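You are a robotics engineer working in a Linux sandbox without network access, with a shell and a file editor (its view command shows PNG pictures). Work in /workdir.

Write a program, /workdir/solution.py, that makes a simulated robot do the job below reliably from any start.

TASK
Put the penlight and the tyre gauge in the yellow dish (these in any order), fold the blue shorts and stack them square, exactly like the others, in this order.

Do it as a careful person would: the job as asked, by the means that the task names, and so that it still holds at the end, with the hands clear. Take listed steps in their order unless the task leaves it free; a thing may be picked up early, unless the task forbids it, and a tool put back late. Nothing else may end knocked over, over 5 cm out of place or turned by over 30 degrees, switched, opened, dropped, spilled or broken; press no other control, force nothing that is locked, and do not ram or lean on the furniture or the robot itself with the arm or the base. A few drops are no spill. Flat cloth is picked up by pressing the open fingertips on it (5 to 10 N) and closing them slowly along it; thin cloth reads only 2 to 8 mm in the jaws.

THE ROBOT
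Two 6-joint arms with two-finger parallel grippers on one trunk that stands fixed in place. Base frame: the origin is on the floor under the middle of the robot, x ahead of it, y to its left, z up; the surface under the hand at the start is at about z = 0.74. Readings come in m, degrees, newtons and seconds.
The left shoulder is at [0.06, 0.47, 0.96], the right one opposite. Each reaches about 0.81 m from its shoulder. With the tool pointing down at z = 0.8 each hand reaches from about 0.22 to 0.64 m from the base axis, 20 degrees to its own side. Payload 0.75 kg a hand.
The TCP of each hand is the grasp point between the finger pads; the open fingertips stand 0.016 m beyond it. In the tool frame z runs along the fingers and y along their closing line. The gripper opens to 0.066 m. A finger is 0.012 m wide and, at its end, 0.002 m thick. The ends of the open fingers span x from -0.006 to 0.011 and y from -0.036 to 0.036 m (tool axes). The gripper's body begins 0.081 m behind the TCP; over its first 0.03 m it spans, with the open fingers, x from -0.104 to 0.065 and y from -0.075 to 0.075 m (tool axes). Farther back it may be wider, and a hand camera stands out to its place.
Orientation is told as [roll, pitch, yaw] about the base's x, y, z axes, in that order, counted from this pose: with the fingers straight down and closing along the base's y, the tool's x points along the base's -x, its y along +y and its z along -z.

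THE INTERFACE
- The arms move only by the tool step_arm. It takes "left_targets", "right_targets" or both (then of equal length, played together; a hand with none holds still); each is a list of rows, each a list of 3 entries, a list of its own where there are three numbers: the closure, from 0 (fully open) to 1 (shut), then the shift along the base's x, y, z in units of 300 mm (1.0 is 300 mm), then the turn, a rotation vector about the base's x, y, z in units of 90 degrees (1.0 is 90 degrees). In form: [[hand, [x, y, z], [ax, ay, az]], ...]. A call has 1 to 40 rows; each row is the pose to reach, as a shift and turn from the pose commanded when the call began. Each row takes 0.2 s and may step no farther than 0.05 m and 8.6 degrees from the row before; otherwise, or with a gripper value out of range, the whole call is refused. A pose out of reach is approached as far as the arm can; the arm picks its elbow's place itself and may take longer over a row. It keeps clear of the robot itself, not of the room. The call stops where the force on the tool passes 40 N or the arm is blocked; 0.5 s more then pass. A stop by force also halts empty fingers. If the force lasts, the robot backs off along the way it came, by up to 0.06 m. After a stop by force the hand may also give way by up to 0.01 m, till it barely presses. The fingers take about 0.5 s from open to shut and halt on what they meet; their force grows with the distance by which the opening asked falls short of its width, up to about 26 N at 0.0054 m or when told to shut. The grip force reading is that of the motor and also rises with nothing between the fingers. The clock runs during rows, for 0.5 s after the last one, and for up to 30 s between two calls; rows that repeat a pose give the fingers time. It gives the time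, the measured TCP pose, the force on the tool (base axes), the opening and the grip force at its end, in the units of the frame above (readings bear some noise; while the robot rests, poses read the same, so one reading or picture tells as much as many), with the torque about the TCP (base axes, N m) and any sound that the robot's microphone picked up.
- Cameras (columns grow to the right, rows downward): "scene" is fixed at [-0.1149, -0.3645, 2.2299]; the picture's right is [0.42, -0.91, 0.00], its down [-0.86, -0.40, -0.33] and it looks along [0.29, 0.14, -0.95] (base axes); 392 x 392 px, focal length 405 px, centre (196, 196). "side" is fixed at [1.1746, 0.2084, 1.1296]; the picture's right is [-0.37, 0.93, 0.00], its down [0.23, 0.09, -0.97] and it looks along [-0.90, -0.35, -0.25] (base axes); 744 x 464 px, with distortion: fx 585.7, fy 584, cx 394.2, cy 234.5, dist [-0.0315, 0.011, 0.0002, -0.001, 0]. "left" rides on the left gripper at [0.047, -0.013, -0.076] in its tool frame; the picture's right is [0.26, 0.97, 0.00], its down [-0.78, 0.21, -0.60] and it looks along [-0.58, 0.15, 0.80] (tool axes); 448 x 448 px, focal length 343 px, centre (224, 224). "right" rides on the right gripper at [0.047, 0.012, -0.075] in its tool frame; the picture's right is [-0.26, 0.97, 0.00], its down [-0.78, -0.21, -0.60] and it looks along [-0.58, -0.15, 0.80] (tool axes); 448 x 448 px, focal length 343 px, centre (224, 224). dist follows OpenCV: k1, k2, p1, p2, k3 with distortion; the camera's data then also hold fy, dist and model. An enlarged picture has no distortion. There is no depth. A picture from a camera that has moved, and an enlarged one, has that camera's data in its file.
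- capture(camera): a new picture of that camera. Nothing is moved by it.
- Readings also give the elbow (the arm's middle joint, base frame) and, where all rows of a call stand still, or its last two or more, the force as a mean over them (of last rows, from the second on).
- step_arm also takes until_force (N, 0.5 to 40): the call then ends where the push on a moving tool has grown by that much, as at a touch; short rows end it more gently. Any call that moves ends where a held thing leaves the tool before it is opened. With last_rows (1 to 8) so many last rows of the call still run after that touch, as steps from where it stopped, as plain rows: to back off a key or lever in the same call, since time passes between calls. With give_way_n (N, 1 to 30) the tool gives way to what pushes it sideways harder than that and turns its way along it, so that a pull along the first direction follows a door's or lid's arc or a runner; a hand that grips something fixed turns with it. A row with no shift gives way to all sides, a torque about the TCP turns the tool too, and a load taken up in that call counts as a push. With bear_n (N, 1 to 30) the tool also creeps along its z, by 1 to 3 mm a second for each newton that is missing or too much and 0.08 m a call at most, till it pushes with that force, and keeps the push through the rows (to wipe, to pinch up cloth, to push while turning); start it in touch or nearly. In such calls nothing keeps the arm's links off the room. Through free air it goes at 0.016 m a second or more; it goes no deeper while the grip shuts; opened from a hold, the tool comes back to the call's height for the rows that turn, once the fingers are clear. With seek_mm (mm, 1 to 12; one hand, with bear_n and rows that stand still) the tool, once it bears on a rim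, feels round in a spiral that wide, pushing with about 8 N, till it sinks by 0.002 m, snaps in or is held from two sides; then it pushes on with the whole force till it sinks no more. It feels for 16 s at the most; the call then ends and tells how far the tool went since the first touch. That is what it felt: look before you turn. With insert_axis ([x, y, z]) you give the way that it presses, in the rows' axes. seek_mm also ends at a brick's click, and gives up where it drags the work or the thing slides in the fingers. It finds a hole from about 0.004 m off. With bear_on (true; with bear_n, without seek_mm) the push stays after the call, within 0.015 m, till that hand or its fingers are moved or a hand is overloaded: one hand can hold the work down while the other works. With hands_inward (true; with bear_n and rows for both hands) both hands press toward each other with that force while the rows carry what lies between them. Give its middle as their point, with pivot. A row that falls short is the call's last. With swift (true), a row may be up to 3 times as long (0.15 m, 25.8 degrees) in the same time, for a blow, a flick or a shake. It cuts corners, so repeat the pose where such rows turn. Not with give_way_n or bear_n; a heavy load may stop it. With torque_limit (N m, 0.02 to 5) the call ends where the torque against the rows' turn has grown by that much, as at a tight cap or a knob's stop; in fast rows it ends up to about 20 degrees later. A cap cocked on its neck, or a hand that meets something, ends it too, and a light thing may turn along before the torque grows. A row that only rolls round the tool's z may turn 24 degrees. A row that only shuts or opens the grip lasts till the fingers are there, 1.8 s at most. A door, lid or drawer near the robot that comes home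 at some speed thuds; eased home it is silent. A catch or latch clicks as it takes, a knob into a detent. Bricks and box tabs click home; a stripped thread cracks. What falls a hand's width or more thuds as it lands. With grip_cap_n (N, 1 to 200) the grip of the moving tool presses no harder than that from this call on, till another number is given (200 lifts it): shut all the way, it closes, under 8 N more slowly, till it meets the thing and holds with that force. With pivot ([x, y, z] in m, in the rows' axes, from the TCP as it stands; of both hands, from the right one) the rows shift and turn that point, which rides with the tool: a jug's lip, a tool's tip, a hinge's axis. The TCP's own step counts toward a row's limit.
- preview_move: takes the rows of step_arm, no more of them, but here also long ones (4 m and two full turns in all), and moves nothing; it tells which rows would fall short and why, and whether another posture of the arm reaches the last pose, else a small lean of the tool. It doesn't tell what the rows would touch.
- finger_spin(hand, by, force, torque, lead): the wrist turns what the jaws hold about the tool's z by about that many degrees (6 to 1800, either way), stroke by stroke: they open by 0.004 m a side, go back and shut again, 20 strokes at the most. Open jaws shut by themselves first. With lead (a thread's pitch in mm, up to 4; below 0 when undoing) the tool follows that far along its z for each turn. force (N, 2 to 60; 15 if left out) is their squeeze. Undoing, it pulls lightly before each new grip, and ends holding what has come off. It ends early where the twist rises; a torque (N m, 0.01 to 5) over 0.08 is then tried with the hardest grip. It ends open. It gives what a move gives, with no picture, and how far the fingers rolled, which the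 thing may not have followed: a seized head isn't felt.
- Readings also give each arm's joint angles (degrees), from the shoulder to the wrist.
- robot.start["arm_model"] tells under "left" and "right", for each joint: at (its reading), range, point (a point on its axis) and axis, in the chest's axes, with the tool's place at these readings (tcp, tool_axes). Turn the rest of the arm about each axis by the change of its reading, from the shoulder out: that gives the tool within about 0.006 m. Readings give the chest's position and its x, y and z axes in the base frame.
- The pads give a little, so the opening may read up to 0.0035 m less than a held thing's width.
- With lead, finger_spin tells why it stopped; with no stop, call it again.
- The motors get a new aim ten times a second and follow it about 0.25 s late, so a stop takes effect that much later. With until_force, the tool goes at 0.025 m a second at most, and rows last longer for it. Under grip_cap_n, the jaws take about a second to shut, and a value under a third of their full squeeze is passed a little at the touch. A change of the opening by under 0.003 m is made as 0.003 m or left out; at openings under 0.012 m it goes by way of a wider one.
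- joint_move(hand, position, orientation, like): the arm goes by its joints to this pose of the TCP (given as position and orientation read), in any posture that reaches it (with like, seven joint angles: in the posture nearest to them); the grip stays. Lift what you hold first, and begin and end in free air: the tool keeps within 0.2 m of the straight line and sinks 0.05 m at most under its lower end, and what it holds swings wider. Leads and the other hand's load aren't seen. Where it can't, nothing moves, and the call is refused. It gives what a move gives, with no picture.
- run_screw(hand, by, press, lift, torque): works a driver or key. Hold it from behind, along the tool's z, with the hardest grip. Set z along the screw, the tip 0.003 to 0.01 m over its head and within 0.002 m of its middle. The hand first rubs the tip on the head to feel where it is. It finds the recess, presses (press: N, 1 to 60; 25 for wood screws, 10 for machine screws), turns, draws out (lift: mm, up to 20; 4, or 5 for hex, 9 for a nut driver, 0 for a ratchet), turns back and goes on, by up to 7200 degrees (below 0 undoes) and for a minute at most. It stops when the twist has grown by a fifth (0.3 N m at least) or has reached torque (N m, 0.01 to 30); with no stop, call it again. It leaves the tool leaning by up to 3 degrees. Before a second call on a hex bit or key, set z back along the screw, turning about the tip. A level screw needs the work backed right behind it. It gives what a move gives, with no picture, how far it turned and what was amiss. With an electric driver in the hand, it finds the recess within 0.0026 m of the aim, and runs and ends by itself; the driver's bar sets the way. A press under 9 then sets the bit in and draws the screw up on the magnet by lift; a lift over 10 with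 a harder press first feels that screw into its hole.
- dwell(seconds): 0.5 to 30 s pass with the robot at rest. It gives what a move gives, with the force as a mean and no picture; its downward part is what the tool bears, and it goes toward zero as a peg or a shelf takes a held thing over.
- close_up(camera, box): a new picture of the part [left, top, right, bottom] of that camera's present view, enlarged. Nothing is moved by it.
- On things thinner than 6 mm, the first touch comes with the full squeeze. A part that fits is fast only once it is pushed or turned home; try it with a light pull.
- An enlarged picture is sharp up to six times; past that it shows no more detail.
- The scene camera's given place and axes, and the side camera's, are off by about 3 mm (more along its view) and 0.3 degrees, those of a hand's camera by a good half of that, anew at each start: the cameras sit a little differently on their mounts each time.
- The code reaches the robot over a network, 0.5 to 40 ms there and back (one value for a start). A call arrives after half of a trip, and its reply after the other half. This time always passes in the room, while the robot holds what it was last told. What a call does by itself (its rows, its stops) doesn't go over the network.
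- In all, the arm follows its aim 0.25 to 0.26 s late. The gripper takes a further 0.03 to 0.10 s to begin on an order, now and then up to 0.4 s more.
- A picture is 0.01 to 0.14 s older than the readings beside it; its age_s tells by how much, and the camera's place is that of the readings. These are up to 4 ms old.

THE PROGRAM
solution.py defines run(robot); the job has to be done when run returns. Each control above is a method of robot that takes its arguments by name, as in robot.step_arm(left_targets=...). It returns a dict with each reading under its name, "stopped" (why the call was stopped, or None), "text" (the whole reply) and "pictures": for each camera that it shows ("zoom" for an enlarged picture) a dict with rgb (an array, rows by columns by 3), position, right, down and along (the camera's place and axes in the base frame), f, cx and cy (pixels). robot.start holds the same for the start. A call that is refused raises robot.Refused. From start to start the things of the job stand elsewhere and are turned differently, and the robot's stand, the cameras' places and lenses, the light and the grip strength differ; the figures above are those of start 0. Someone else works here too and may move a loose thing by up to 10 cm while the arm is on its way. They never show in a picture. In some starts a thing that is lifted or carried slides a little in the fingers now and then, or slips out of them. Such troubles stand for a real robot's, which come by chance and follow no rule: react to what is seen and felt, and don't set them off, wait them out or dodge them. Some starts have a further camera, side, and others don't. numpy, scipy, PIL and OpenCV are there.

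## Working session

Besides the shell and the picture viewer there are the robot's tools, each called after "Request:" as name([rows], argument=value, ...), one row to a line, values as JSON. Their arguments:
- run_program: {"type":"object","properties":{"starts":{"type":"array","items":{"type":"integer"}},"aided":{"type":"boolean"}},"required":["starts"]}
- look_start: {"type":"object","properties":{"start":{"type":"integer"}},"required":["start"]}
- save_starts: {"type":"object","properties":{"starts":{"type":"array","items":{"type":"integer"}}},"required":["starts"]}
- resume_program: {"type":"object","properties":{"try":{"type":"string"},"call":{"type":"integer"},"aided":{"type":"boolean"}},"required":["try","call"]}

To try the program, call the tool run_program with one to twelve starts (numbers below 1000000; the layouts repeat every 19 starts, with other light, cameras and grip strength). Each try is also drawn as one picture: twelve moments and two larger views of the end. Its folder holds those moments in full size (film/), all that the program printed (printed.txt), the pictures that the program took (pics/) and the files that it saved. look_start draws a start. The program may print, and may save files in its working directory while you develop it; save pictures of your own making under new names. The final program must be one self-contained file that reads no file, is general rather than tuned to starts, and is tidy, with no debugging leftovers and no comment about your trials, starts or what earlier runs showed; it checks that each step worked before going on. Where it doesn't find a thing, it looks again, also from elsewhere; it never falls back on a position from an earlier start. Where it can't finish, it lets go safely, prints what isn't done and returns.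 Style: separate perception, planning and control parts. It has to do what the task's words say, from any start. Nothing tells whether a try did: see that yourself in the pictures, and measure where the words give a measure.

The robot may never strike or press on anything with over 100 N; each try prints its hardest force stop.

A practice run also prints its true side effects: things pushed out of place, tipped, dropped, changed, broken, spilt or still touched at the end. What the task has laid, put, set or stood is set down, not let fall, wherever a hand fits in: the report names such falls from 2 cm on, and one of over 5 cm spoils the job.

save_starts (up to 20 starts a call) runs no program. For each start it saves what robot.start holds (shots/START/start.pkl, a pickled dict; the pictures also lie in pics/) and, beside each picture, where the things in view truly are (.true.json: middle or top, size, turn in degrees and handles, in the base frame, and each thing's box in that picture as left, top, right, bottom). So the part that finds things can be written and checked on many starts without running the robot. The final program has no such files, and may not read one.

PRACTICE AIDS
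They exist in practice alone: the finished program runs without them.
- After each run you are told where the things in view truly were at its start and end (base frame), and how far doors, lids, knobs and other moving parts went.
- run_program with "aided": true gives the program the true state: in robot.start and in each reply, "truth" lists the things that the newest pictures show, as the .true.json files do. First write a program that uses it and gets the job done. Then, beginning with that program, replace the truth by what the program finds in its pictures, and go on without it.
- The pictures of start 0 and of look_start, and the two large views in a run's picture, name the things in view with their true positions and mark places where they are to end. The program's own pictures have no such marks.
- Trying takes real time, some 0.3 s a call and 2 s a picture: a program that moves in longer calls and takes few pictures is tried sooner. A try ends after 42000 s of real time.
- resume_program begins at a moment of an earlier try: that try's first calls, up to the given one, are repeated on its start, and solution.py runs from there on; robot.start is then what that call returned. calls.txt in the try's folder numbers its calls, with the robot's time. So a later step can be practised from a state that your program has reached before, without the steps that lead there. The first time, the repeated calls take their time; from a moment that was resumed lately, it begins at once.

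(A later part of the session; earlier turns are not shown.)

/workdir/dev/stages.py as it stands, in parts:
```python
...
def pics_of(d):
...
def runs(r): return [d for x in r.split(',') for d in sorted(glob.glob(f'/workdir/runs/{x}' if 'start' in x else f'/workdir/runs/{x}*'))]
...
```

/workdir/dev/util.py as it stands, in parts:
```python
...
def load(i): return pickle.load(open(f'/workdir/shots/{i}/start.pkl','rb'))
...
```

View /workdir/view/a.png

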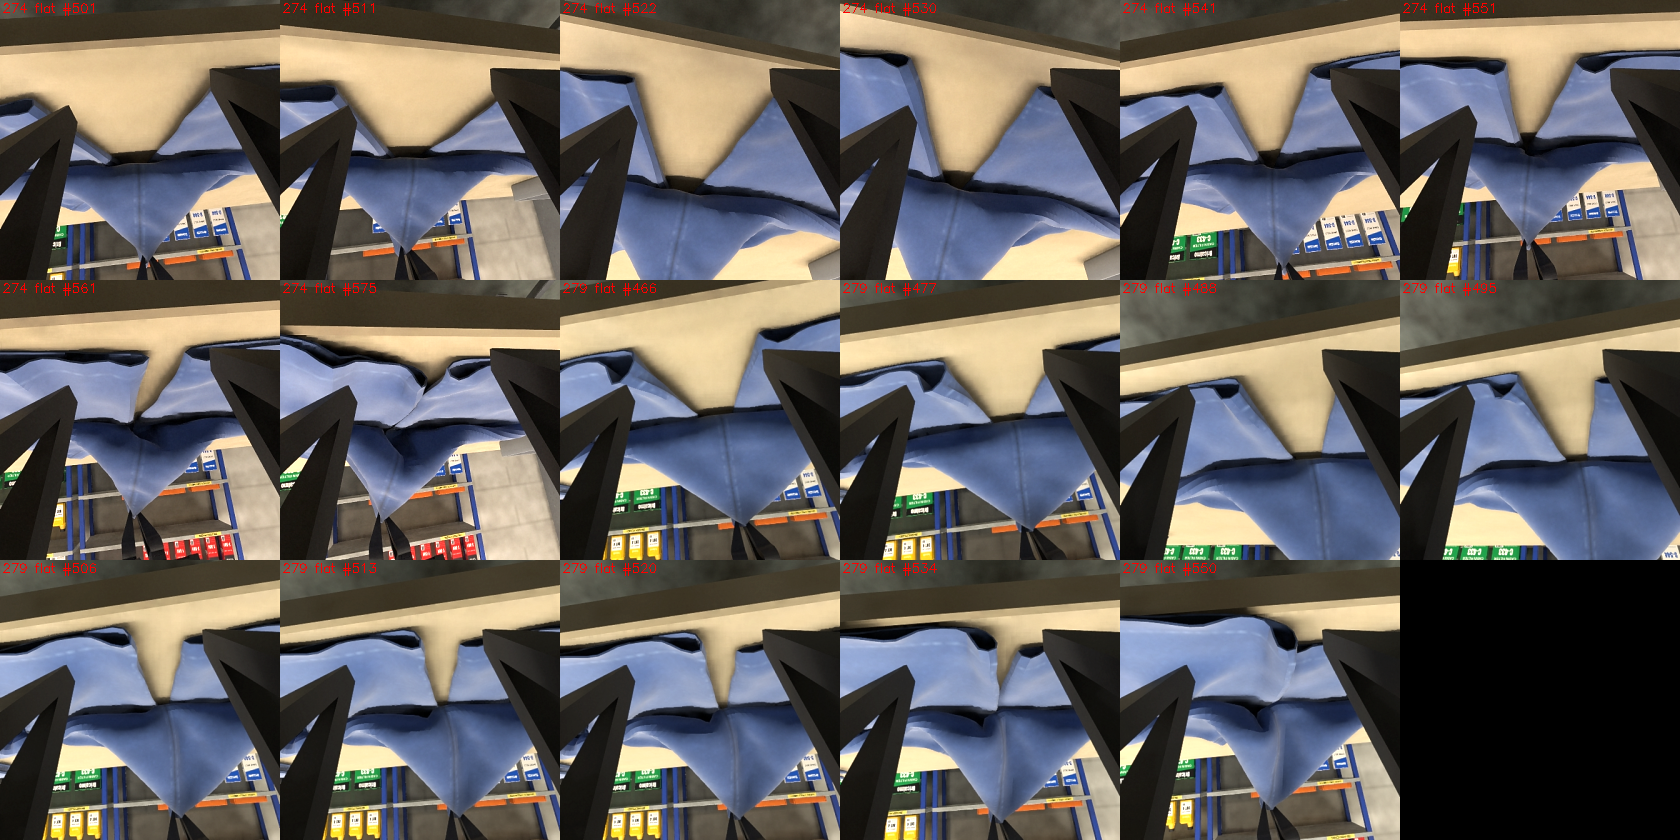

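```bash
cd /workdir; cat > dev/t_rl.py <<'E'
src=open('/workdir/dev/stages.py').read().split("if __name__")[0]; exec(src)
for d in runs(sys.argv[1]):
    out=[]
    for q in pics_of(d):
        if q['stage']=='flat' and 'inner_hem' in q['next']: out.append('\n   ')
        if 'refind_hem' not in q['next']: continue
        p=json.load(open(q['file'][:-4]+'.json'))
        R=np.array([p['right'],p['down'],p['along']]).T@np.array([[-0.26,0.97,0],[-0.78,-0.21,-0.6],[-0.58,-0.15,0.8]])
        y=R[:,1]*np.sign(R[1,1]); c=np.array(eval(q['next'].split('corners')[1]))
        out.append(f"[roll{np.degrees(np.arcsin(y[2])):+.0f} {c[0,1]*1000:.0f},{c[1,1]*1000:.0f}]")
    print(d[-3:],' '.join(out))
E
python3 dev/t_rl.py 038,039; sed -n 110,232p src/a_geometry.py
```

```text
247 
248 
    [roll-1 67,122] [roll-4 84,117] [roll-4 99,119] [roll-3 96,96] [roll-4 91,91]
249 
    [roll-2 37,117] [roll-3 40,89] [roll-5 60,60]
251 
    [roll-1 22,94] [roll-3 22,71] [roll-5 43,46] 
    [roll-1 32,104] [roll-1 31,78]
252 
    [roll-1 57,134] [roll-1 57,97] [roll-4 94,94] 
    [roll-1 49,153] [roll-3 49,125] [roll-3 52,101] [roll-4 78,85]
254 
    [roll-0 73,132] [roll-3 89,89]
255 
    [roll-1 17,91] [roll-4 16,89] [roll-8 36,92] [roll-7 53,94] [roll-3 69,92] [roll-3 79,92] [roll-1 67,67]
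256 
    [roll-2 50,118] [roll+0 50,87] [roll-2 73,73]
259 
    [roll-2 67,145] [roll-1 68,115] [roll-4 91,94]
260 
    [roll-1 55,104] [roll-2 71,103] [roll-2 82,101] [roll-2 90,102] [roll-2 93,93] [roll-2 95,95] 
   
263 
    [roll-0 67,125] [roll-1 80,119] [roll-1 97,99]
265 
    [roll-0 47,129] [roll+2 46,97] [roll+2 75,75]
266 
    [roll-1 31,112] [roll-3 30,87] [roll-3 56,84] [roll-6 74,78]
268 
    [roll-1 64,94] [roll-5 84,84]
270 
    [roll-1 20,105] [roll-3 18,94] [roll-3 19,85] [roll-3 19,82] [roll-5 36,95] [roll-3 32,95] [roll-6 51,104] [roll-5 62,104] [roll-3 75,75] 
    [roll-1 26,125] [roll-2 25,114] [roll-3 26,114] [roll-3 43,117] [roll-3 57,119] [roll-4 68,118] [roll-3 80,117] [roll-2 97,116] [roll-2 102,102] [roll-2 101,101] 
    [roll-3 15,114] [roll-3 13,105] [roll-3 13,103] [roll-3 31,117] [roll-3 26,110] [roll-4 42,117] [roll-4 56,117] [roll-5 73,115] [roll-3 90,113] [roll-2 107,107] [roll-2 104,104] 
    [roll-3 33,113] [roll-1 32,83] [roll-1 51,82] [roll-3 62,70]
273 
    [roll-1 77,119] [roll-3 90,101]
274 
    [roll-3 21,91] [roll-5 19,86] [roll-7 37,91] [roll-6 59,95] [roll-6 72,89] [roll-6 65,65] [roll-5 67,67] [roll-6 68,68] 
    [roll-4 0,112] [roll-5 -3,105] [roll-5 19,111] [roll-5 33,111] [roll-3 53,114] [roll-6 70,115] [roll-5 92,114] [roll-5 103,123] 
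    [roll-4 60,80] 
    [roll-4 24,103] [roll-5 24,95] [roll-5 26,93] [roll-6 48,107] [roll-6 65,104] [roll-7 81,102] [roll-7 101,108]
279 
    [roll-1 32,121] [roll-0 31,111] [roll-0 32,106] [roll-1 33,105] [roll-2 52,110] [roll-3 61,115] [roll-2 74,115] [roll-2 94,120] [roll-2 104,119] [roll-2 120,120] [roll-2 140,140] 
    [roll-1 15,89] [roll-0 13,83] [roll-5 29,89] [roll-5 43,90] [roll-3 53,85] [roll-3 60,85] [roll-3 61,83] [roll-3 75,88] [roll-3 92,92] 
    [roll-2 25,93] [roll-0 24,83] [roll-0 38,83] [roll-2 54,83] [roll-2 62,84] [roll-3 64,82] [roll-3 70,70] [roll-3 70,70] [roll-3 80,80] 
    [roll-2 32,101] [roll-1 28,79] [roll-1 43,75] [roll-3 54,79] [roll-3 62,69]
280 
    [roll-0 67,122] [roll+1 90,90] 
    [roll-1 81,140] [roll+0 79,113] [roll-0 83,83] 
    [roll-2 67,156] [roll+3 70,120] [roll+3 95,121] [roll+1 88,88]
281 
    [roll-1 88,150] [roll-3 91,128] [roll-5 109,109] 
    [roll-3 50,141] [roll-4 57,124] [roll-4 61,99] [roll-5 85,85] 
    [roll-2 52,121] [roll-5 55,125] [roll-4 69,140] [roll-3 78,112] [roll-4 85,85] 
    [roll-2 53,113] [roll-7 75,117]
284 
    [roll-1 56,129] [roll+3 55,107] [roll+3 78,85]
287 
    [roll-2 83,167] [roll-3 87,142] [roll-3 89,113] [roll-3 101,101] 
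    [roll-3 43,127] [roll-1 48,129] [roll-3 69,128] [roll-2 87,128] [roll-3 106,130] [roll+0 99,128] [roll-4 109,129]
293 
    [roll-1 19,98] [roll-3 22,95] [roll-3 23,94] [roll-7 35,97] [roll-5 50,100] [roll-3 62,99] [roll-5 74,97] [roll-5 83,97] [roll-2 93,93] 
    [roll-2 -5,86] [roll-4 -5,79] [roll-5 -5,73] [roll-4 -3,77] [roll-7 13,79] [roll-5 21,79] [roll-6 36,81] [roll-5 55,63] 
    [roll-1 35,120] [roll-3 36,119] [roll-5 50,118] [roll-4 65,119] [roll-4 89,122] [roll-4 105,116] [roll-3 115,115]
298 
    [roll-1 19,103] [roll-0 19,94] [roll+0 20,85] [roll+0 20,76] [roll+0 41,77] [roll-3 54,78] [roll-2 60,76] [roll-3 76,76] [roll-2 83,83] 
    [roll-1 45,132] [roll-0 40,130] [roll-1 62,136] [roll-1 75,136] [roll-3 90,133] [roll-3 99,133] [roll-3 106,133] [roll-3 122,137] [roll-2 146,146] 
    [roll-2 35,130] [roll-0 32,104] [roll-1 32,103] [roll-3 54,109] [roll-3 68,108] [roll-3 82,107] [roll-3 90,107] [roll-4 102,102] [roll-3 108,108] [roll-3 108,108]
    turn = Rotation.from_rotvec(np.stack([zero, zero, yaw], -1))
    return (lean * turn).as_matrix() @ DOWN


def yaw_of(axes):
    """The tool's turn about the vertical, apart from its lean."""
    _, _, z, w = Rotation.from_matrix(axes @ DOWN).as_quat()
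    return wrapped(2 * np.degrees(np.arctan2(z, w)))


def tilt_of(axes):
    """How far the tool leans about its closing line."""
    return -np.degrees(np.arcsin(axes[2, 0]))


def hinge_of(axes):
    """The level direction across the closing line."""
    hinge = np.cross(axes[..., 1], UP)
    return hinge / np.linalg.norm(hinge, axis=-1, keepdims=True)


def rolled_about_tips(position, axes, angle):
    """The tool's pose after one fingertip has been raised and the other lowered."""
    rolled = Rotation.from_rotvec(np.radians(angle) * hinge_of(axes)).as_matrix() @ axes
    return position + FINGERTIP * (axes - rolled)[..., 2], rolled


def angle_between(axes, other):
    trace = np.sum(axes * other, axis=(-1, -2))
    return np.degrees(np.arccos(np.clip((trace - 1) / 2, -1, 1)))


# ----------------------------------------------------------------------------
# Planning: poses that the arms can take
# ----------------------------------------------------------------------------

Goal = namedtuple("Goal", "position axes closure", defaults=(None, None, None))
Posture = namedtuple("Posture", "slack roll elbow wrist")

# Balls (x, y, z, radius in the tool frame) that enclose a gripper.
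GRIPPER_BALLS = np.array([
    [0, 0, -0.01, 0.030], [0, 0, -0.05, 0.040], [0, 0.05, -0.095, 0.035], [0, -0.05, -0.095, 0.035],
    [0.04, 0, -0.095, 0.030], [-0.08, 0, -0.11, 0.040], [0, 0, -0.14, 0.050], [0, 0, -0.20, 0.050]])
BODY_CORNERS = np.array([(x, y, -0.081) for x, y in ((-0.104, 0.03), (-0.104, -0.03), (0.065, 0), (0, 0.075), (0, -0.075))])
PLATFORM_EDGE = 0.185


def posture(hand, position, axes):
    """The arm's elbow and wrist at a tool pose, and how many degrees are left to its nearest limit."""
    wrist = np.asarray(position) - WRIST * axes[..., 2]
    offset = wrist - SHOULDER[hand]
    out, up = np.hypot(offset[..., 0], offset[..., 1]), offset[..., 2]
    stretch = np.hypot(out, up)
    cosine = (UPPER_ARM ** 2 + stretch ** 2 - FOREARM ** 2) / (2 * UPPER_ARM * stretch)
    upper = np.arctan2(out, up) - np.arccos(np.clip(cosine, -1, 1))
    fore = np.arctan2(out - UPPER_ARM * np.sin(upper), up - UPPER_ARM * np.cos(upper))
    radial = offset * [1, 1, 0] / out[..., None]
    across = np.cross(UP, radial)
    along = radial * np.sin(fore)[..., None] + UP * np.cos(fore)[..., None]
    local = np.stack([np.cross(across, along), across, along], -2) @ axes
    bend = np.degrees(np.arccos(np.clip(local[..., 2, 2], -1, 1)))
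    twist = np.degrees(np.arctan2(local[..., 1, 2], local[..., 0, 2]))
    roll = np.degrees(np.arctan2(local[..., 2, 1], -local[..., 2, 0]))
    shoulder = np.degrees(upper) - 11.3
    slack = np.min([(0.603 - stretch) / 0.002, 70 - shoulder, 175 - np.degrees(fore) + shoulder,
                    126 - bend, bend - 12, 110 - np.abs(twist), 168 - np.abs(roll)], axis=0)
    elbow = SHOULDER[hand] + UPPER_ARM * (radial * np.sin(upper)[..., None] + UP * np.cos(upper)[..., None])
    return Posture(slack, roll, elbow, wrist)


def arm_balls(hand, position, axes):
    _, _, elbow, wrist = posture(hand, position, axes)
    centres = [position + axes @ ball[:3] for ball in GRIPPER_BALLS]
    centres += [wrist + share * (elbow - wrist) for share in (0.2, 0.4, 0.6, 0.8)]
    return np.stack(centres, -2), np.append(GRIPPER_BALLS[:, 3], [0.045] * 4)


def clearance(left_position, left_axes, right_position, right_axes):
    """Free space between the arms, for each left orientation (rows) and each right one (columns)."""
    left, radii = arm_balls("left", left_position, left_axes)
    right, _ = arm_balls("right", right_position, right_axes)
    gaps = np.linalg.norm(left[:, None, :, None] - right[None, :, None, :], axis=-1)
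    return (gaps - radii[:, None] - radii).min(axis=(2, 3))


SHARES = (0.2, 0.4, 0.6, 0.8)
LEANS = np.array([(0, 0)] + [(tilt, towards) for tilt in range(5, 120, 5) for towards in range(0, 360, 15)], float)


def blend(start, end, share):
    """The pose a share of the way between two others."""
    turn = Rotation.from_matrix(end.axes @ start.axes.T).as_rotvec()
    return Goal(start.position + share * (end.position - start.position),
                Rotation.from_rotvec(share * turn).as_matrix() @ start.axes)


def carry_options(hand, position, yaw, lean=(0.0, 0.0), before=None):
    """Orientations that reach a position in free air, with their costs."""
    turns = np.repeat([0.0, -15, 15, -35, 35], len(LEANS))
    leans = np.tile(LEANS, (5, 1))
    axes = tool_axes(yaw + turns, leans[:, 0], leans[:, 1])
    wanted = tool_axes(yaw, *lean)
    cost = angle_between(axes, wanted) + 0.5 * np.abs(turns)
    slack = posture(hand, position, axes).slack
    cost += 2.0 * np.clip(7 - slack, 0, None)
    if before is not None:
        cost += 0.25 * angle_between(axes, before.axes)
        on_the_way = [posture(hand, *blend(before, Goal(position, axes), share)[:2]).slack for share in SHARES]
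        cost += 1.5 * np.clip(4 - np.min(on_the_way, axis=0), 0, 20)
    usable = (slack > 1) & (lowest_body_height(position, axes) > TABLE + 0.012)
    return axes[usable], cost[usable]


def body_corners(position, axes):
    """Corners of the gripper's body where it begins, behind the fingers."""
    return np.asarray(position)[..., None, :] + BODY_CORNERS @ np.swapaxes(axes, -1, -2)


def lowest_body_height(position, axes):
    return body_corners(position, axes)[..., 2].min(axis=-1)


def pinch_options(hand, point, line, freedom, later_turn=0.0, tilt=0.0, flips=(0.0, 180.0)):
```

```bash
cd /workdir; grep -H "pinch<lay_again\|lay<lay_hanging" runs/03[7-9]*/log.txt | cut -c6-17,26-200; cat dev/base.py dev/wrap.py; cat dev/ft26.py | head -80
```

```text
037_start228:#306 [477.8 rt4516] lay<lay_hanging | l [0.638 0.016 1.097] e[ -2  -1 -11] F[-7  5 -4] o0.007 g19 y-77 t68 | r [ 0.679 -0.185  1.101] e[ 0  2 -7] F[2 1 1] o0.007 g17 y-74 t54
037_start228:#307 [482.0 rt4581] lay<lay_hanging | l [ 0.311 -0.044  0.803] e[ 5  2 -5] F[ 6 -9  4] o0.0077 g21 y-76 t10 | r [ 0.345 -0.247  0.808] e[0 3 0] F[4 7 1] o0.0076 g19 y-73 t1
037_start238:#443 [697.5 rt7921] lay<lay_hanging | l [ 0.63  -0.013  1.1  ] e[ 2 -2 -8] F[-2  2 -2] o0.0061 g28 y-75 t72 | r [ 0.647 -0.208  1.109] e[-4 -1  1] F[-4 -2 -3] o0.0076 g26 y10
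037_start238:#444 [702.0 rt8042] lay<lay_hanging | l [ 0.314 -0.048  0.815] e[1 1 7] F[-1 -1  1] o0.0061 g28 y-74 t20 | r [ 0.332 -0.246  0.814] e[-4 -2  6] F[ 4  7 -1] o0.0076 g26 y107 t
037_start242:#502 [773.9 rt8732] lay<lay_hanging | l [0.626 0.021 1.091] e[ -1   1 -17] F[-7  5 -3] o0.0054 g27 y-72 t63 | r [ 0.666 -0.2    1.111] e[-1  2  3] F[-4 -2 -2] o0.0069 g19 y-7
037_start242:#503 [778.3 rt8881] lay<lay_hanging | l [ 0.294 -0.039  0.808] e[ 2 -1  0] F[ 4 -7  5] o0.0057 g27 y-72 t0 | r [ 0.33  -0.258  0.818] e[-1  3 10] F[ 5  9 -3] o0.0069 g19 y-75
037_start243:#459 [733.9 rt8058] lay<lay_hanging | l [0.641 0.003 1.094] e[ -2  -3 -14] F[-6  2 -2] o0.0051 g26 y-76 t73 | r [ 0.669 -0.188  1.111] e[-5  6  2] F[-9 -2 -4] o0.0075 g26 y10
037_start243:#460 [738.1 rt8122] lay<lay_hanging | l [ 0.313 -0.041  0.811] e[0 4 3] F[-1  3  2] o0.0051 g26 y-76 t21 | r [ 0.339 -0.246  0.815] e[-4 -1  7] F[ 4  4 -1] o0.007 g28 y107 t1
037_start245:#636 [1026.2 rt11196] lay<lay_hanging | l [0.618 0.054 1.099] e[ 0 -1 -9] F[-5  4 -2] o0.0053 g13 y-67 t54 | r [ 0.677 -0.155  1.097] e[ -1   5 -11] F[-7 -3 -4] o0.007 g9 y-7
037_start245:#637 [1030.5 rt11256] lay<lay_hanging | l [ 0.293 -0.034  0.809] e[3 4 1] F[ 2 -4  0] o0.0053 g13 y-66 t1 | r [ 0.351 -0.251  0.801] e[-1  3 -7] F[5 5 0] o0.0073 g10 y-70 t1
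037_start246:#329 [493.9 rt4273] lay<lay_hanging | l [ 0.622 -0.015  1.101] e[-1  3 -7] F[-7  5 -3] o0.0062 g17 y-81 t73 | r [ 0.635 -0.24   1.102] e[ 2  3 -6] F[4 2 2] o0.0065 g18 y-77 t
037_start246:#330 [497.9 rt4352] lay<lay_hanging | l [ 0.321 -0.032  0.808] e[-4  0  0] F[  7 -18   2] o0.0062 g17 y-82 t1 | r [ 0.335 -0.247  0.81 ] e[0 9 2] F[ 4 14 -2] o0.0067 g18 y-77
038_start248:#402 [595.4 rt6453] lay<lay_hanging | l [0.577 0.12  1.098] e[ -2  -3 -10] F[-4  1 -4] o0.0062 g27 y-60 t39 | r [ 0.674 -0.084  1.115] e[-3  6  7] F[-8 -3 -3] o0.0055 g23 y-6
038_start248:#403 [599.8 rt6579] lay<lay_hanging | l [ 0.274 -0.018  0.81 ] e[4 2 2] F[ 1 -2  2] o0.0062 g26 y-60 t1 | r [ 0.365 -0.233  0.82 ] e[-3  0 12] F[ 3  5 -1] o0.0051 g22 y-64 t2
038_start248:#421 [635.2 rt7303] pinch<lay_again | l [ 0.267 -0.021  0.8  ] e[ -2   5 -17] F[ 1 -3 -1] o0.0055 g27 y-65 t7 | r [ 0.356 -0.237  0.823] e[-9 -4  7] F[-1  3 -4] o0.0062 g30 y
038_start248:#425 [642.6 rt7561] lay<lay_hanging | l [0.581 0.11  1.098] e[ -2  -2 -10] F[-6  1 -3] o0.0053 g26 y-62 t39 | r [ 0.678 -0.09   1.116] e[-3  6  8] F[-7 -3 -4] o0.0062 g30 y-6
038_start248:#426 [647.1 rt7718] lay<lay_hanging | l [ 0.279 -0.031  0.811] e[4 3 3] F[ 1 -1  1] o0.0053 g26 y-62 t0 | r [ 0.372 -0.244  0.819] e[-2 -2 11] F[ 5  4 -2] o0.0059 g29 y-61 t2
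038_start254:#362 [565.6 rt7188] lay<lay_hanging | l [0.65  0.009 1.099] e[  4  -7 -10] F[-5  3 -2] o0.0053 g25 y-74 t74 | r [ 0.682 -0.188  1.115] e[0 1 6] F[-8 -2 -5] o0.007 g26 y111 t5
038_start254:#363 [570.0 rt7326] lay<lay_hanging | l [ 0.319 -0.043  0.815] e[ 7 -1  7] F[0 1 2] o0.0053 g24 y-74 t21 | r [ 0.345 -0.251  0.818] e[-2 -4  9] F[ 4  5 -2] o0.007 g27 y111 t5
038_start256:#318 [464.1 rt5885] lay<lay_hanging | l [0.609 0.048 1.096] e[  0  -2 -12] F[-2  1 -2] o0.0062 g18 y-70 t54 | r [ 0.67  -0.152  1.113] e[1 4 4] F[-6 -2 -3] o0.0073 g18 y-71 t
038_start256:#319 [468.5 rt6028] lay<lay_hanging | l [ 0.286 -0.043  0.812] e[3 2 4] F[ 2 -4  1] o0.0065 g18 y-70 t6 | r [ 0.343 -0.249  0.816] e[-1  2  8] F[ 2  6 -2] o0.0073 g18 y-70 t2
038_start259:#365 [553.1 rt7169] lay<lay_hanging | l [0.619 0.027 1.105] e[-2 -3 -3] F[-5  4 -3] o0.0061 g27 y-71 t64 | r [ 0.669 -0.164  1.122] e[-1  3 14] F[-1  0  0] o0.0065 g29 y-74 t
038_start259:#366 [557.3 rt7278] lay<lay_hanging | l [ 0.295 -0.053  0.821] e[ 4 -2 13] F[ 2 -3  0] o0.0057 g28 y-70 t12 | r [ 0.336 -0.25   0.823] e[-3 -2 14] F[ 3  4 -1] o0.0065 g30 y-7
038_start259:#383 [586.7 rt7968] pinch<lay_again | l [ 0.289 -0.052  0.811] e[-3  2 -9] F[-1  0 -2] o0.0072 g27 y-76 t13 | r [ 0.328 -0.249  0.828] e[-7 -4  9] F[ 0  2 -4] o0.0087 g26 y-7
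038_start263:#302 [441.1 rt5317] lay<lay_hanging | l [0.634 0.013 1.095] e[  1  -2 -13] F[-6  4 -3] o0.0052 g29 y-75 t68 | r [ 0.669 -0.196  1.11 ] e[-1  1  2] F[-1  0  0] o0.0071 g19 y-7
038_start263:#303 [445.5 rt5452] lay<lay_hanging | l [ 0.301 -0.045  0.809] e[ 3 -1  1] F[ 4 -7  4] o0.0053 g29 y-74 t6 | r [ 0.333 -0.255  0.814] e[-2  2  6] F[ 3  8 -1] o0.0071 g20 y-75
038_start265:#311 [463.1 rt5518] lay<lay_hanging | l [0.632 0.016 1.1  ] e[-3  4 -8] F[-7  4 -3] o0.0057 g30 y-72 t68 | r [ 0.678 -0.19   1.102] e[-1  3 -6] F[-8 -3 -4] o0.0062 g29 y-73 t
038_start265:#312 [467.3 rt5600] lay<lay_hanging | l [ 0.301 -0.059  0.812] e[-1  1  4] F[  6 -11   4] o0.0057 g30 y-71 t5 | r [ 0.344 -0.26   0.811] e[-3  6  3] F[ 3 12  0] o0.0064 g29 y
039_start266:#553 [940.4 rt7991] lay<lay_hanging | l [0.615 0.035 1.099] e[-3  2 -9] F[-7  5 -3] o0.0044 g24 y-75 t58 | r [ 0.669 -0.189  1.106] e[-1  2 -2] F[-2 -1 -1] o0.0067 g29 y-74 t
039_start266:#554 [944.7 rt8040] lay<lay_hanging | l [ 0.288 -0.043  0.812] e[1 1 4] F[ 2 -7  0] o0.0046 g24 y-75 t1 | r [ 0.339 -0.265  0.812] e[0 4 4] F[4 7 1] o0.0069 g30 y-73 t1
039_start268:#335 [506.6 rt5602] lay<lay_hanging | l [0.666 0.037 1.095] e[ -5  -7 -13] F[-5  2 -2] o0.007 g18 y-77 t73 | r [ 0.707 -0.175  1.116] e[-6 11  8] F[1 3 0] o0.0077 g21 y106 t5
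039_start268:#336 [510.9 rt5654] lay<lay_hanging | l [ 0.358 -0.011  0.8  ] e[ 1  1 -8] F[ 5 -8  3] o0.007 g18 y-75 t20 | r [ 0.392 -0.24   0.813] e[-6  2  5] F[ 4  8 -2] o0.0077 g21 y105
039_start268:#354 [540.4 rt5893] pinch<lay_again | l [ 0.346 -0.015  0.796] e[ -5   6 -21] F[ 1 -2  0] o0.0077 g22 y-79 t6 | r [ 0.389 -0.242  0.819] e[-9 -3 -1] F[ 0  2 -4] o0.0123 g20 y
039_start268:#358 [547.7 rt5975] lay<lay_hanging | l [0.668 0.039 1.098] e[ -4  -6 -10] F[-6  2 -3] o0.007 g20 y-79 t74 | r [ 0.713 -0.172  1.108] e[-4  8  0] F[-6  0 -2] o0.0112 g19 y-78
039_start268:#359 [552.0 rt6026] lay<lay_hanging | l [ 0.369 -0.013  0.811] e[1 1 3] F[0 0 1] o0.0066 g19 y-78 t1 | r [ 0.408 -0.241  0.811] e[-5 -2  3] F[ 4  3 -1] o0.0109 g17 y-78 t1
039_start273:#297 [452.2 rt5147] lay<lay_hanging | l [0.639 0.02  1.099] e[ 0  0 -9] F[-7  4 -3] o0.0067 g27 y-68 t67 | r [ 0.693 -0.183  1.103] e[-5  5 -5] F[-8 -2 -3] o0.0067 g27 y112 t
039_start273:#298 [456.4 rt5203] lay<lay_hanging | l [ 0.317 -0.069  0.808] e[5 4 0] F[ 5 -4  3] o0.0067 g28 y-69 t23 | r [ 0.367 -0.276  0.808] e[-4  4  0] F[5 6 0] o0.0067 g27 y112 t3
039_start273:#314 [486.2 rt5472] pinch<lay_again | l [ 0.307 -0.073  0.805] e[ -4   6 -14] F[ 1 -4 -1] o0.0078 g26 y-75 t7 | r [ 0.351 -0.281  0.82 ] e[-10  -6   3] F[-1  3 -3] o0.01 g26 
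039_start273:#318 [493.7 rt5572] lay<lay_hanging | l [0.643 0.011 1.098] e[ -2  -3 -10] F[-6  3 -2] o0.0074 g26 y-73 t72 | r [ 0.694 -0.193  1.111] e[-5  1  3] F[-6  0 -2] o0.0092 g24 y-7
039_start273:#319 [498.4 rt5634] lay<lay_hanging | l [ 0.315 -0.07   0.812] e[-1  1  4] F[-2  2 -1] o0.007 g28 y-73 t4 | r [ 0.363 -0.282  0.815] e[-6 -3  7] F[ 4  7 -2] o0.0085 g28 y-73 
039_start273:#336 [529.3 rt5869] pinch<lay_again | l [ 0.309 -0.068  0.804] e[ -3   4 -15] F[ 2 -6  0] o0.0081 g27 y-75 t6 | r [ 0.353 -0.282  0.823] e[-10  -3   4] F[-2  5 -4] o0.0107 g2
039_start273:#340 [537.0 rt5952] lay<lay_hanging | l [0.641 0.017 1.098] e[ -4  -3 -10] F[-6  3 -2] o0.0074 g26 y-73 t66 | r [ 0.694 -0.189  1.111] e[-4  2  3] F[-9 -2 -4] o0.0092 g24 y-7
039_start273:#341 [541.1 rt5998] lay<lay_hanging | l [ 0.318 -0.06   0.803] e[ 3  3 -5] F[  6 -10   5] o0.0074 g28 y-73 t3 | r [ 0.362 -0.275  0.815] e[-6 -1  7] F[ 4  8 -2] o0.0081 g26 y
039_start280:#613 [986.9 rt8393] lay<lay_hanging | l [0.638 0.004 1.098] e[ -5  -2 -10] F[-6  3 -2] o0.0043 g26 y-74 t74 | r [ 0.668 -0.223  1.118] e[ 0  3 10] F[-7 -2 -4] o0.0062 g20 y11
039_start280:#614 [991.1 rt8447] lay<lay_hanging | l [ 0.305 -0.028  0.804] e[ 0  1 -4] F[  6 -12   1] o0.0043 g26 y-73 t11 | r [ 0.328 -0.26   0.821] e[-1  2 13] F[ 3  9 -2] o0.0062 g20 
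039_start281:#493 [794.2 rt7366] lay<lay_hanging | l [0.639 0.039 1.095] e[ -1  -5 -13] F[-6  3 -4] o0.0048 g24 y-73 t63 | r [ 0.674 -0.198  1.114] e[-2  2  6] F[0 2 0] o0.007 g27 y103 t4
039_start281:#494 [798.4 rt7414] lay<lay_hanging | l [ 0.303 -0.002  0.799] e[-1  3 -9] F[ 4 -9  1] o0.0048 g24 y-73 t10 | r [ 0.339 -0.253  0.818] e[-2 -3 10] F[ 4  7 -2] o0.0063 g30 y10
039_start281:#511 [826.6 rt7646] pinch<lay_again | l [ 0.298 -0.004  0.8  ] e[ -6   5 -18] F[ 1 -4 -1] o0.0059 g28 y-82 t6 | r [ 0.326 -0.257  0.823] e[-9 -6  7] F[ 0  4 -3] o0.0033 g32 y
039_start281:#522 [838.1 rt7818] pinch<lay_again | r [ 0.334 -0.252  0.823] e[-8 -6  7] F[-1  2 -3] o0.0056 g31 y-81 t5
039_start281:#526 [846.2 rt7910] lay<lay_hanging | l [0.652 0.036 1.095] e[ -4  -7 -14] F[-6  1 -3] o0.0059 g27 y-82 t68 | r [ 0.692 -0.198  1.115] e[-2  6  7] F[-9  0 -4] o0.0052 g30 y-8
039_start281:#527 [850.6 rt7961] lay<lay_hanging | l [ 0.321 -0.006  0.81 ] e[1 1 2] F[ 4 -6  1] o0.0059 g27 y-81 t0 | r [ 0.354 -0.261  0.818] e[-4 -6 10] F[ 4  7 -2] o0.0052 g30 y-80 t3
039_start281:#545 [879.9 rt8199] pinch<lay_again | l [ 0.314 -0.004  0.802] e[ -5   3 -16] F[ 1 -4 -2] o0.0074 g26 y-82 t6 | r [ 0.345 -0.259  0.821] e[-7 -5  5] F[ 0  6 -3] o0.0059 g30 y
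039_start281:#549 [887.3 rt8282] lay<lay_hanging | l [0.646 0.022 1.095] e[ -3  -7 -13] F[-1 -1 -1] o0.0067 g27 y-81 t68 | r [ 0.683 -0.216  1.118] e[-2  3 10] F[-6 -1 -3] o0.0059 g29 y-8
039_start281:#550 [891.5 rt8329] lay<lay_hanging | l [ 0.313 -0.016  0.804] e[ 0  4 -4] F[ 5 -8  2] o0.0063 g26 y-80 t0 | r [ 0.347 -0.272  0.82 ] e[-3 -4 12] F[ 4  6 -2] o0.0056 g28 y-79
039_start284:#304 [451.1 rt5328] lay<lay_hanging | l [ 0.623 -0.018  1.095] e[ -2  -2 -13] F[-6  5 -3] o0.0069 g20 y-80 t73 | r [ 0.654 -0.234  1.107] e[ 3  1 -1] F[4 1 1] o0.0072 g19 y-7
039_start284:#305 [455.3 rt5379] lay<lay_hanging | l [ 0.316 -0.059  0.816] e[-2 -6  8] F[ 0 -6  2] o0.007 g20 y-80 t2 | r [ 0.343 -0.266  0.813] e[-1  6  5] F[ 3 12 -2] o0.0072 g19 y-76 
spy_on('tip_near','inner_hem_corners','refind_hem_corners','measure_strip','cross_fold','measure_pack','measure_overhang','outermost_tip','likeness','plan_drag','plan_push','stacking_place','farthest_tip','waistband_ends','trails_broadly','trailing_corner')
def mark(cls,name,before=None,after=None):
    f=getattr(cls,name)
    def w(s,*a,**k):
        if before: log('STAGE',before)
        v=f(s,*a,**k)
        if after: log('STAGE',after,_show(v) if isinstance(v,(bool,np.bool_)) else '')
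        return v
    setattr(cls,name,w)
mark(Job,'fold_and_stack','room'); mark(Spreader,'take_waistband','corner','hung'); mark(Spreader,'take_corner_from_table','retake','retaken'); mark(Spreader,'take_lowest_corner','tail'); mark(Spreader,'draw_out','trail'); mark(Spreader,'draw_in','drawin'); mark(Spreader,'take_waist_ends','ends','ended')
mark(Folder,'lay_flat','lay'); mark(Folder,'take_centre_line','flat','line')
mark(Folder,'halve',None,'halved'); mark(Folder,'check_pack','packed'); mark(Folder,'lay_on_pile','fetched','stacked'); mark(Job,'return_pile','push','pushed')
mark(Spreader,'take_off_pile','off'); mark(Folder,'lay_again','back','stacked'); mark(Spreader,'put_down','down'); mark(Job,'check_dish','end')
_att=Job.attempt
def attempt(s,step):
    def st():
        try: step()
        except (ValueError,IndexError):
            import traceback; log(traceback.format_exc()); raise
    v=_att(s,st)
    if v: log('SETBACK',v)
    return v
Job.attempt=attempt
_lo=Folder.correction
def lo(s,pack):
    v=_lo(s,pack); log('   = correction',_show(v))
    if 'side' in s.arms.robot.start['pictures']: s.arms.robot.capture(camera='side')
    return v
Folder.correction=lo
_lp=Workplace.look_at_pile
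def lp(s,*a):
    v=_lp(s,*a); log('   = pile',_show(v)); return v
Workplace.look_at_pile=lp
_st=Hands.stretch
def stretch(s,longest,pull=7.5):
    v=_st(s,longest,pull); log('   = span',longest,round(v,3))
    if longest in (0.395,): s.arms.robot.capture(camera='scene')
    return v
Hands.stretch=stretch
main=run
CAP=11500
_pl=Arms._play
def pl(s,*a):
    if time.time()-T0>CAP: raise KeyError('dev cap')
    return _pl(s,*a)
Arms._play=pl
_stack=Job.stack
def stack(s,x):
    _stack(s,x); log('STAGE square')
Job.stack=stack

def run(robot):
    import traceback
    try: main(Spy(robot))
    except Exception as e:
        log(traceback.format_exc()); print('ERR',repr(e)[:100])
exec(open('/workdir/dev/fake.py').read())
import pickle; PILES=pickle.load(open('/workdir/dev/piles.pkl','rb'))
TR={2:(.665,.421,-2),4:(.6,.48,8),8:(.64,.48,0),13:(.645,.47,-6)}
for i in (map(int,sys.argv[1:]) if sys.argv[1:] else range(19)):
    f=Fake(i); r=Spy(f); log('=====',i); T=truth(i); w=Workplace(r); dish=Box(Frame(np.array(T['yellow dish inside']['top'][:2]),90.),.15,.104)
    t=T.get('grey laundry tray'); t=(*t['centre'][:2],t['yaw']) if t else TR[i]; tray=Box(Frame(np.array(t[:2]),t[2]),.3,.23); g=tray_aside(w.table,tray)
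    w.tray=home=tray; w.pile=Frame(*PILES[i]); a=w.arms; Td=Tidier(w); w.look_for=lambda n:dish
    def las(*x,**k): a.park(); return None,None
    w.look_at_shorts=las
    seq=iter([tray,tray._replace(frame=g)]); w.look_at_tray=lambda:next(seq); tray=tray._replace(frame=g)
    def lp(goal=None): a.park(); w.pile=goal or w.pile; return w.pile
    w.look_at_pile=lp; tip_near=lambda v,p,r=0:Tip(p,None,1); line=FOLDING_LINE; pa=pile_aside(w.table,w.pile,dish); E=[]; times={}
    def go(name,fn):
        log('STAGE',name); t0=f.t
        try: return fn()
        except Exception as ex:
            import traceback; E.append(name+':'+repr(ex)+str([l.name for l in traceback.extract_tb(ex.__traceback__)][2:5]))
        finally: times[name]=round(f.t-t0)
    def things():
        nb=Box(Frame(np.array([.5,.3]),0),.07,.02); rel=relay_place(w.table,home,nb); w.cameras.held_patch=lambda *x:np.random.rand(9,9)>.5*(i%2)
        hh=w.hands.holds_thing; w.hands.holds_thing=lambda h:True
        w.hands.hover({'left':Pinch(at((.35,.3),TABLE),30,.052,45)}); Td.set_down('left',rel); a.park(); w.hands.hover({'right':Pinch(at(rel.origin,TABLE),rel.angle+90,.052,45)})
        assert picking_hand(Box(rel,.07,.02))=='right'; assert Td.carry_to_dish('penlight',dish.frame); times['relay']=rel.origin.round(2); w.hands.holds_thing=hh; a.park()
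    go('things',things)
    go('room',lambda:(Td.slide_tray(g),Td.slide_pile(pa,0.03))); F=Folder(w); SP=Spreader(w); w.tray=tray
    class V:
        def coloured(s,c): return None
    w.cameras.hand_view=lambda *x,**k:V()
    def corner():
        p=at(tray.frame.world((-0.04,0.085)),0.747); w.hands.hover({'left':Pinch(p,t[2]+90,0.045,10)},height=0.05); assert w.hands.snatch('left',p)
    go('corner',corner)
    SP.second_corner=lambda:Tip(a.position('left')[:2]+(0.115,-0.075),direction(160),1)
    spans={0.395:iter([0.36,0.335,0.335,0.335,0.335]),0.6:iter([0.47,0.61,0.61,0.61,0.61,.61,.61,.61])}
    def stretch(l,p=0):
        v=next(spans[l]) if l in spans else {0.45:0.41,0.26:0.205}.get(l)
        if v:
            ap=unit(a.position('left')-a.position('right')); d=(v-w.hands.span())/2; a.shift({h:d*SIDE[h]*ap for h in HANDS})
        return v
    w.hands.stretch=stretch
    SP.take_first_corner=lambda:None
    w.beside_pile=lambda v:True; w.on_table=lambda v:True
    ys=iter([None,0.2,0.05,0.05,0.05,0.0,None,None,None,0.0,-0.05,0.1,None,None,0.05,-0.1,0.0,0,0,0,0,0,0,0,0,0,0,0,0])
    SH=itertools.cycle([.6,.6,.6,.6,.7])
    def ft(v,c,way):
        y=next(ys); return None if y is None else Tip(np.array([max(0.36,F.near+0.1),-way[1]*y]),-np.array(way),next(SH))
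    farthest_tip=ft; sd=1 if i%2 else -1
    E1={h:np.array([(0.6,0.64,0.68)[i%3]+0.02*SIDE[h]*sd,0.02*sd+trail_past(tray).origin[1]+0.18*SIDE[h]]) for h in HANDS}
    TB=iter([False,True]*9); trails_broadly=lambda *x:next(TB); trailing_corner=lambda *x:Tip(np.array([F.front+0.12,0.2*sd]),unit((0.7,-0.7*sd)),.7); waistband_ends=lambda *x:E1
    class TV: points=np.array([[[0.2 if i%3 else 0.45,0]]])
    def lat(): a.park(); return TV(),np.array([[True]])
    SP.look_at_trail=lat
    go('spread',SP.take_waistband)
    gaps=iter([None,.1,.1,.1,.08,.08,.06,.04,.01,.01,.01,.01,.01,.01,.01,.01,.01,.01])
    def ih(v,c,g):
        x=next(gaps)
        return x and np.array([(max(F.near+.03,.29)+.02*(i%4),line-x/2),(max(F.near+.03,.29)+.02*(i%4)+.02*(i%3-1),line+x/2)])
    inner_hem_corners=refind_hem_corners=ih
    waist=go('flat',F.lay_flat)
    edge_point=lambda v,c,fr,*x:fr.world((0.005,0))
    def retake(tag):
        e=w.loose_corner; keep=dict(a.aim),dict(f.c),dict(f.r),a.readings
        class VV: seen=None
        def las3(*x,**k): a.park(); return VV(),None
        w.look_at_shorts=las3; globals()['cloth_tips']=lambda *x:[Tip(e.origin,direction(e.angle+(-45 if tag=='flat' else 45)),.7)]; globals()['tip_near']=lambda v,p,r=0:Tip(p,None,1)
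        def fn():
            SP.take_corner_from_table(e); ok=w.hands.holds_cloth('left'); y=yaw_of(a.aim['left'].axes); times[tag+'yaw']=round(wrapped(y-e.angle)); assert ok or touches(w.tray,e.origin,.05)
            if ok: SP.raise_clear('left')
        go('retake '+tag,fn); a.aim,f.c,f.r,a.readings=keep; w.look_at_shorts=las; w.loose_corner=e
    retake('flat')
    go('halve',lambda:F.halve(waist)); retake('strip')
    x0,y0=strip_place(w.table).origin-(0.012,0)
    measure_strip=lambda v,c:(Frame(np.array([x0,0.245+y0]),-94.),0.); strip_edge=lambda v,c,s,al,side:0. if side<0 else 0.245+0.1*(al-0.16)
    def cp(aside,hold):
        a.park(); fr=Frame(aside.world((0.105,-0.02)),aside.angle); return Box(fr,.28,.305),hold[:2]+(-0.012,0)
    F.check_pack=cp; S=stacking_place(w.table,dish)
    go('across',F.fold_across); x=go('aside',lambda:F.set_aside(S)); retake('pack'); go('fetch',lambda:Td.slide_pile(S,0.02))
    if os.environ.get('OFF'): o=eval(os.environ['OFF']); m=w.pile.world(PILE_MIDDLE)+o[:2]; w.pile=Frame(Frame(m,w.pile.angle+o[2]).world(-PILE_MIDDLE),w.pile.angle+o[2])
    if x: H=go('stack',lambda:F.lay_on_pile(*x))
    a.park(); H=go('back',lambda:F.lay_again(H,np.array([-0.012,0.012]))); a.park(); H=go('back',lambda:F.lay_again(H,np.array([0.012,-0.012]))); a.park()
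    def nf(): a.park(); raise Setback('x')
```

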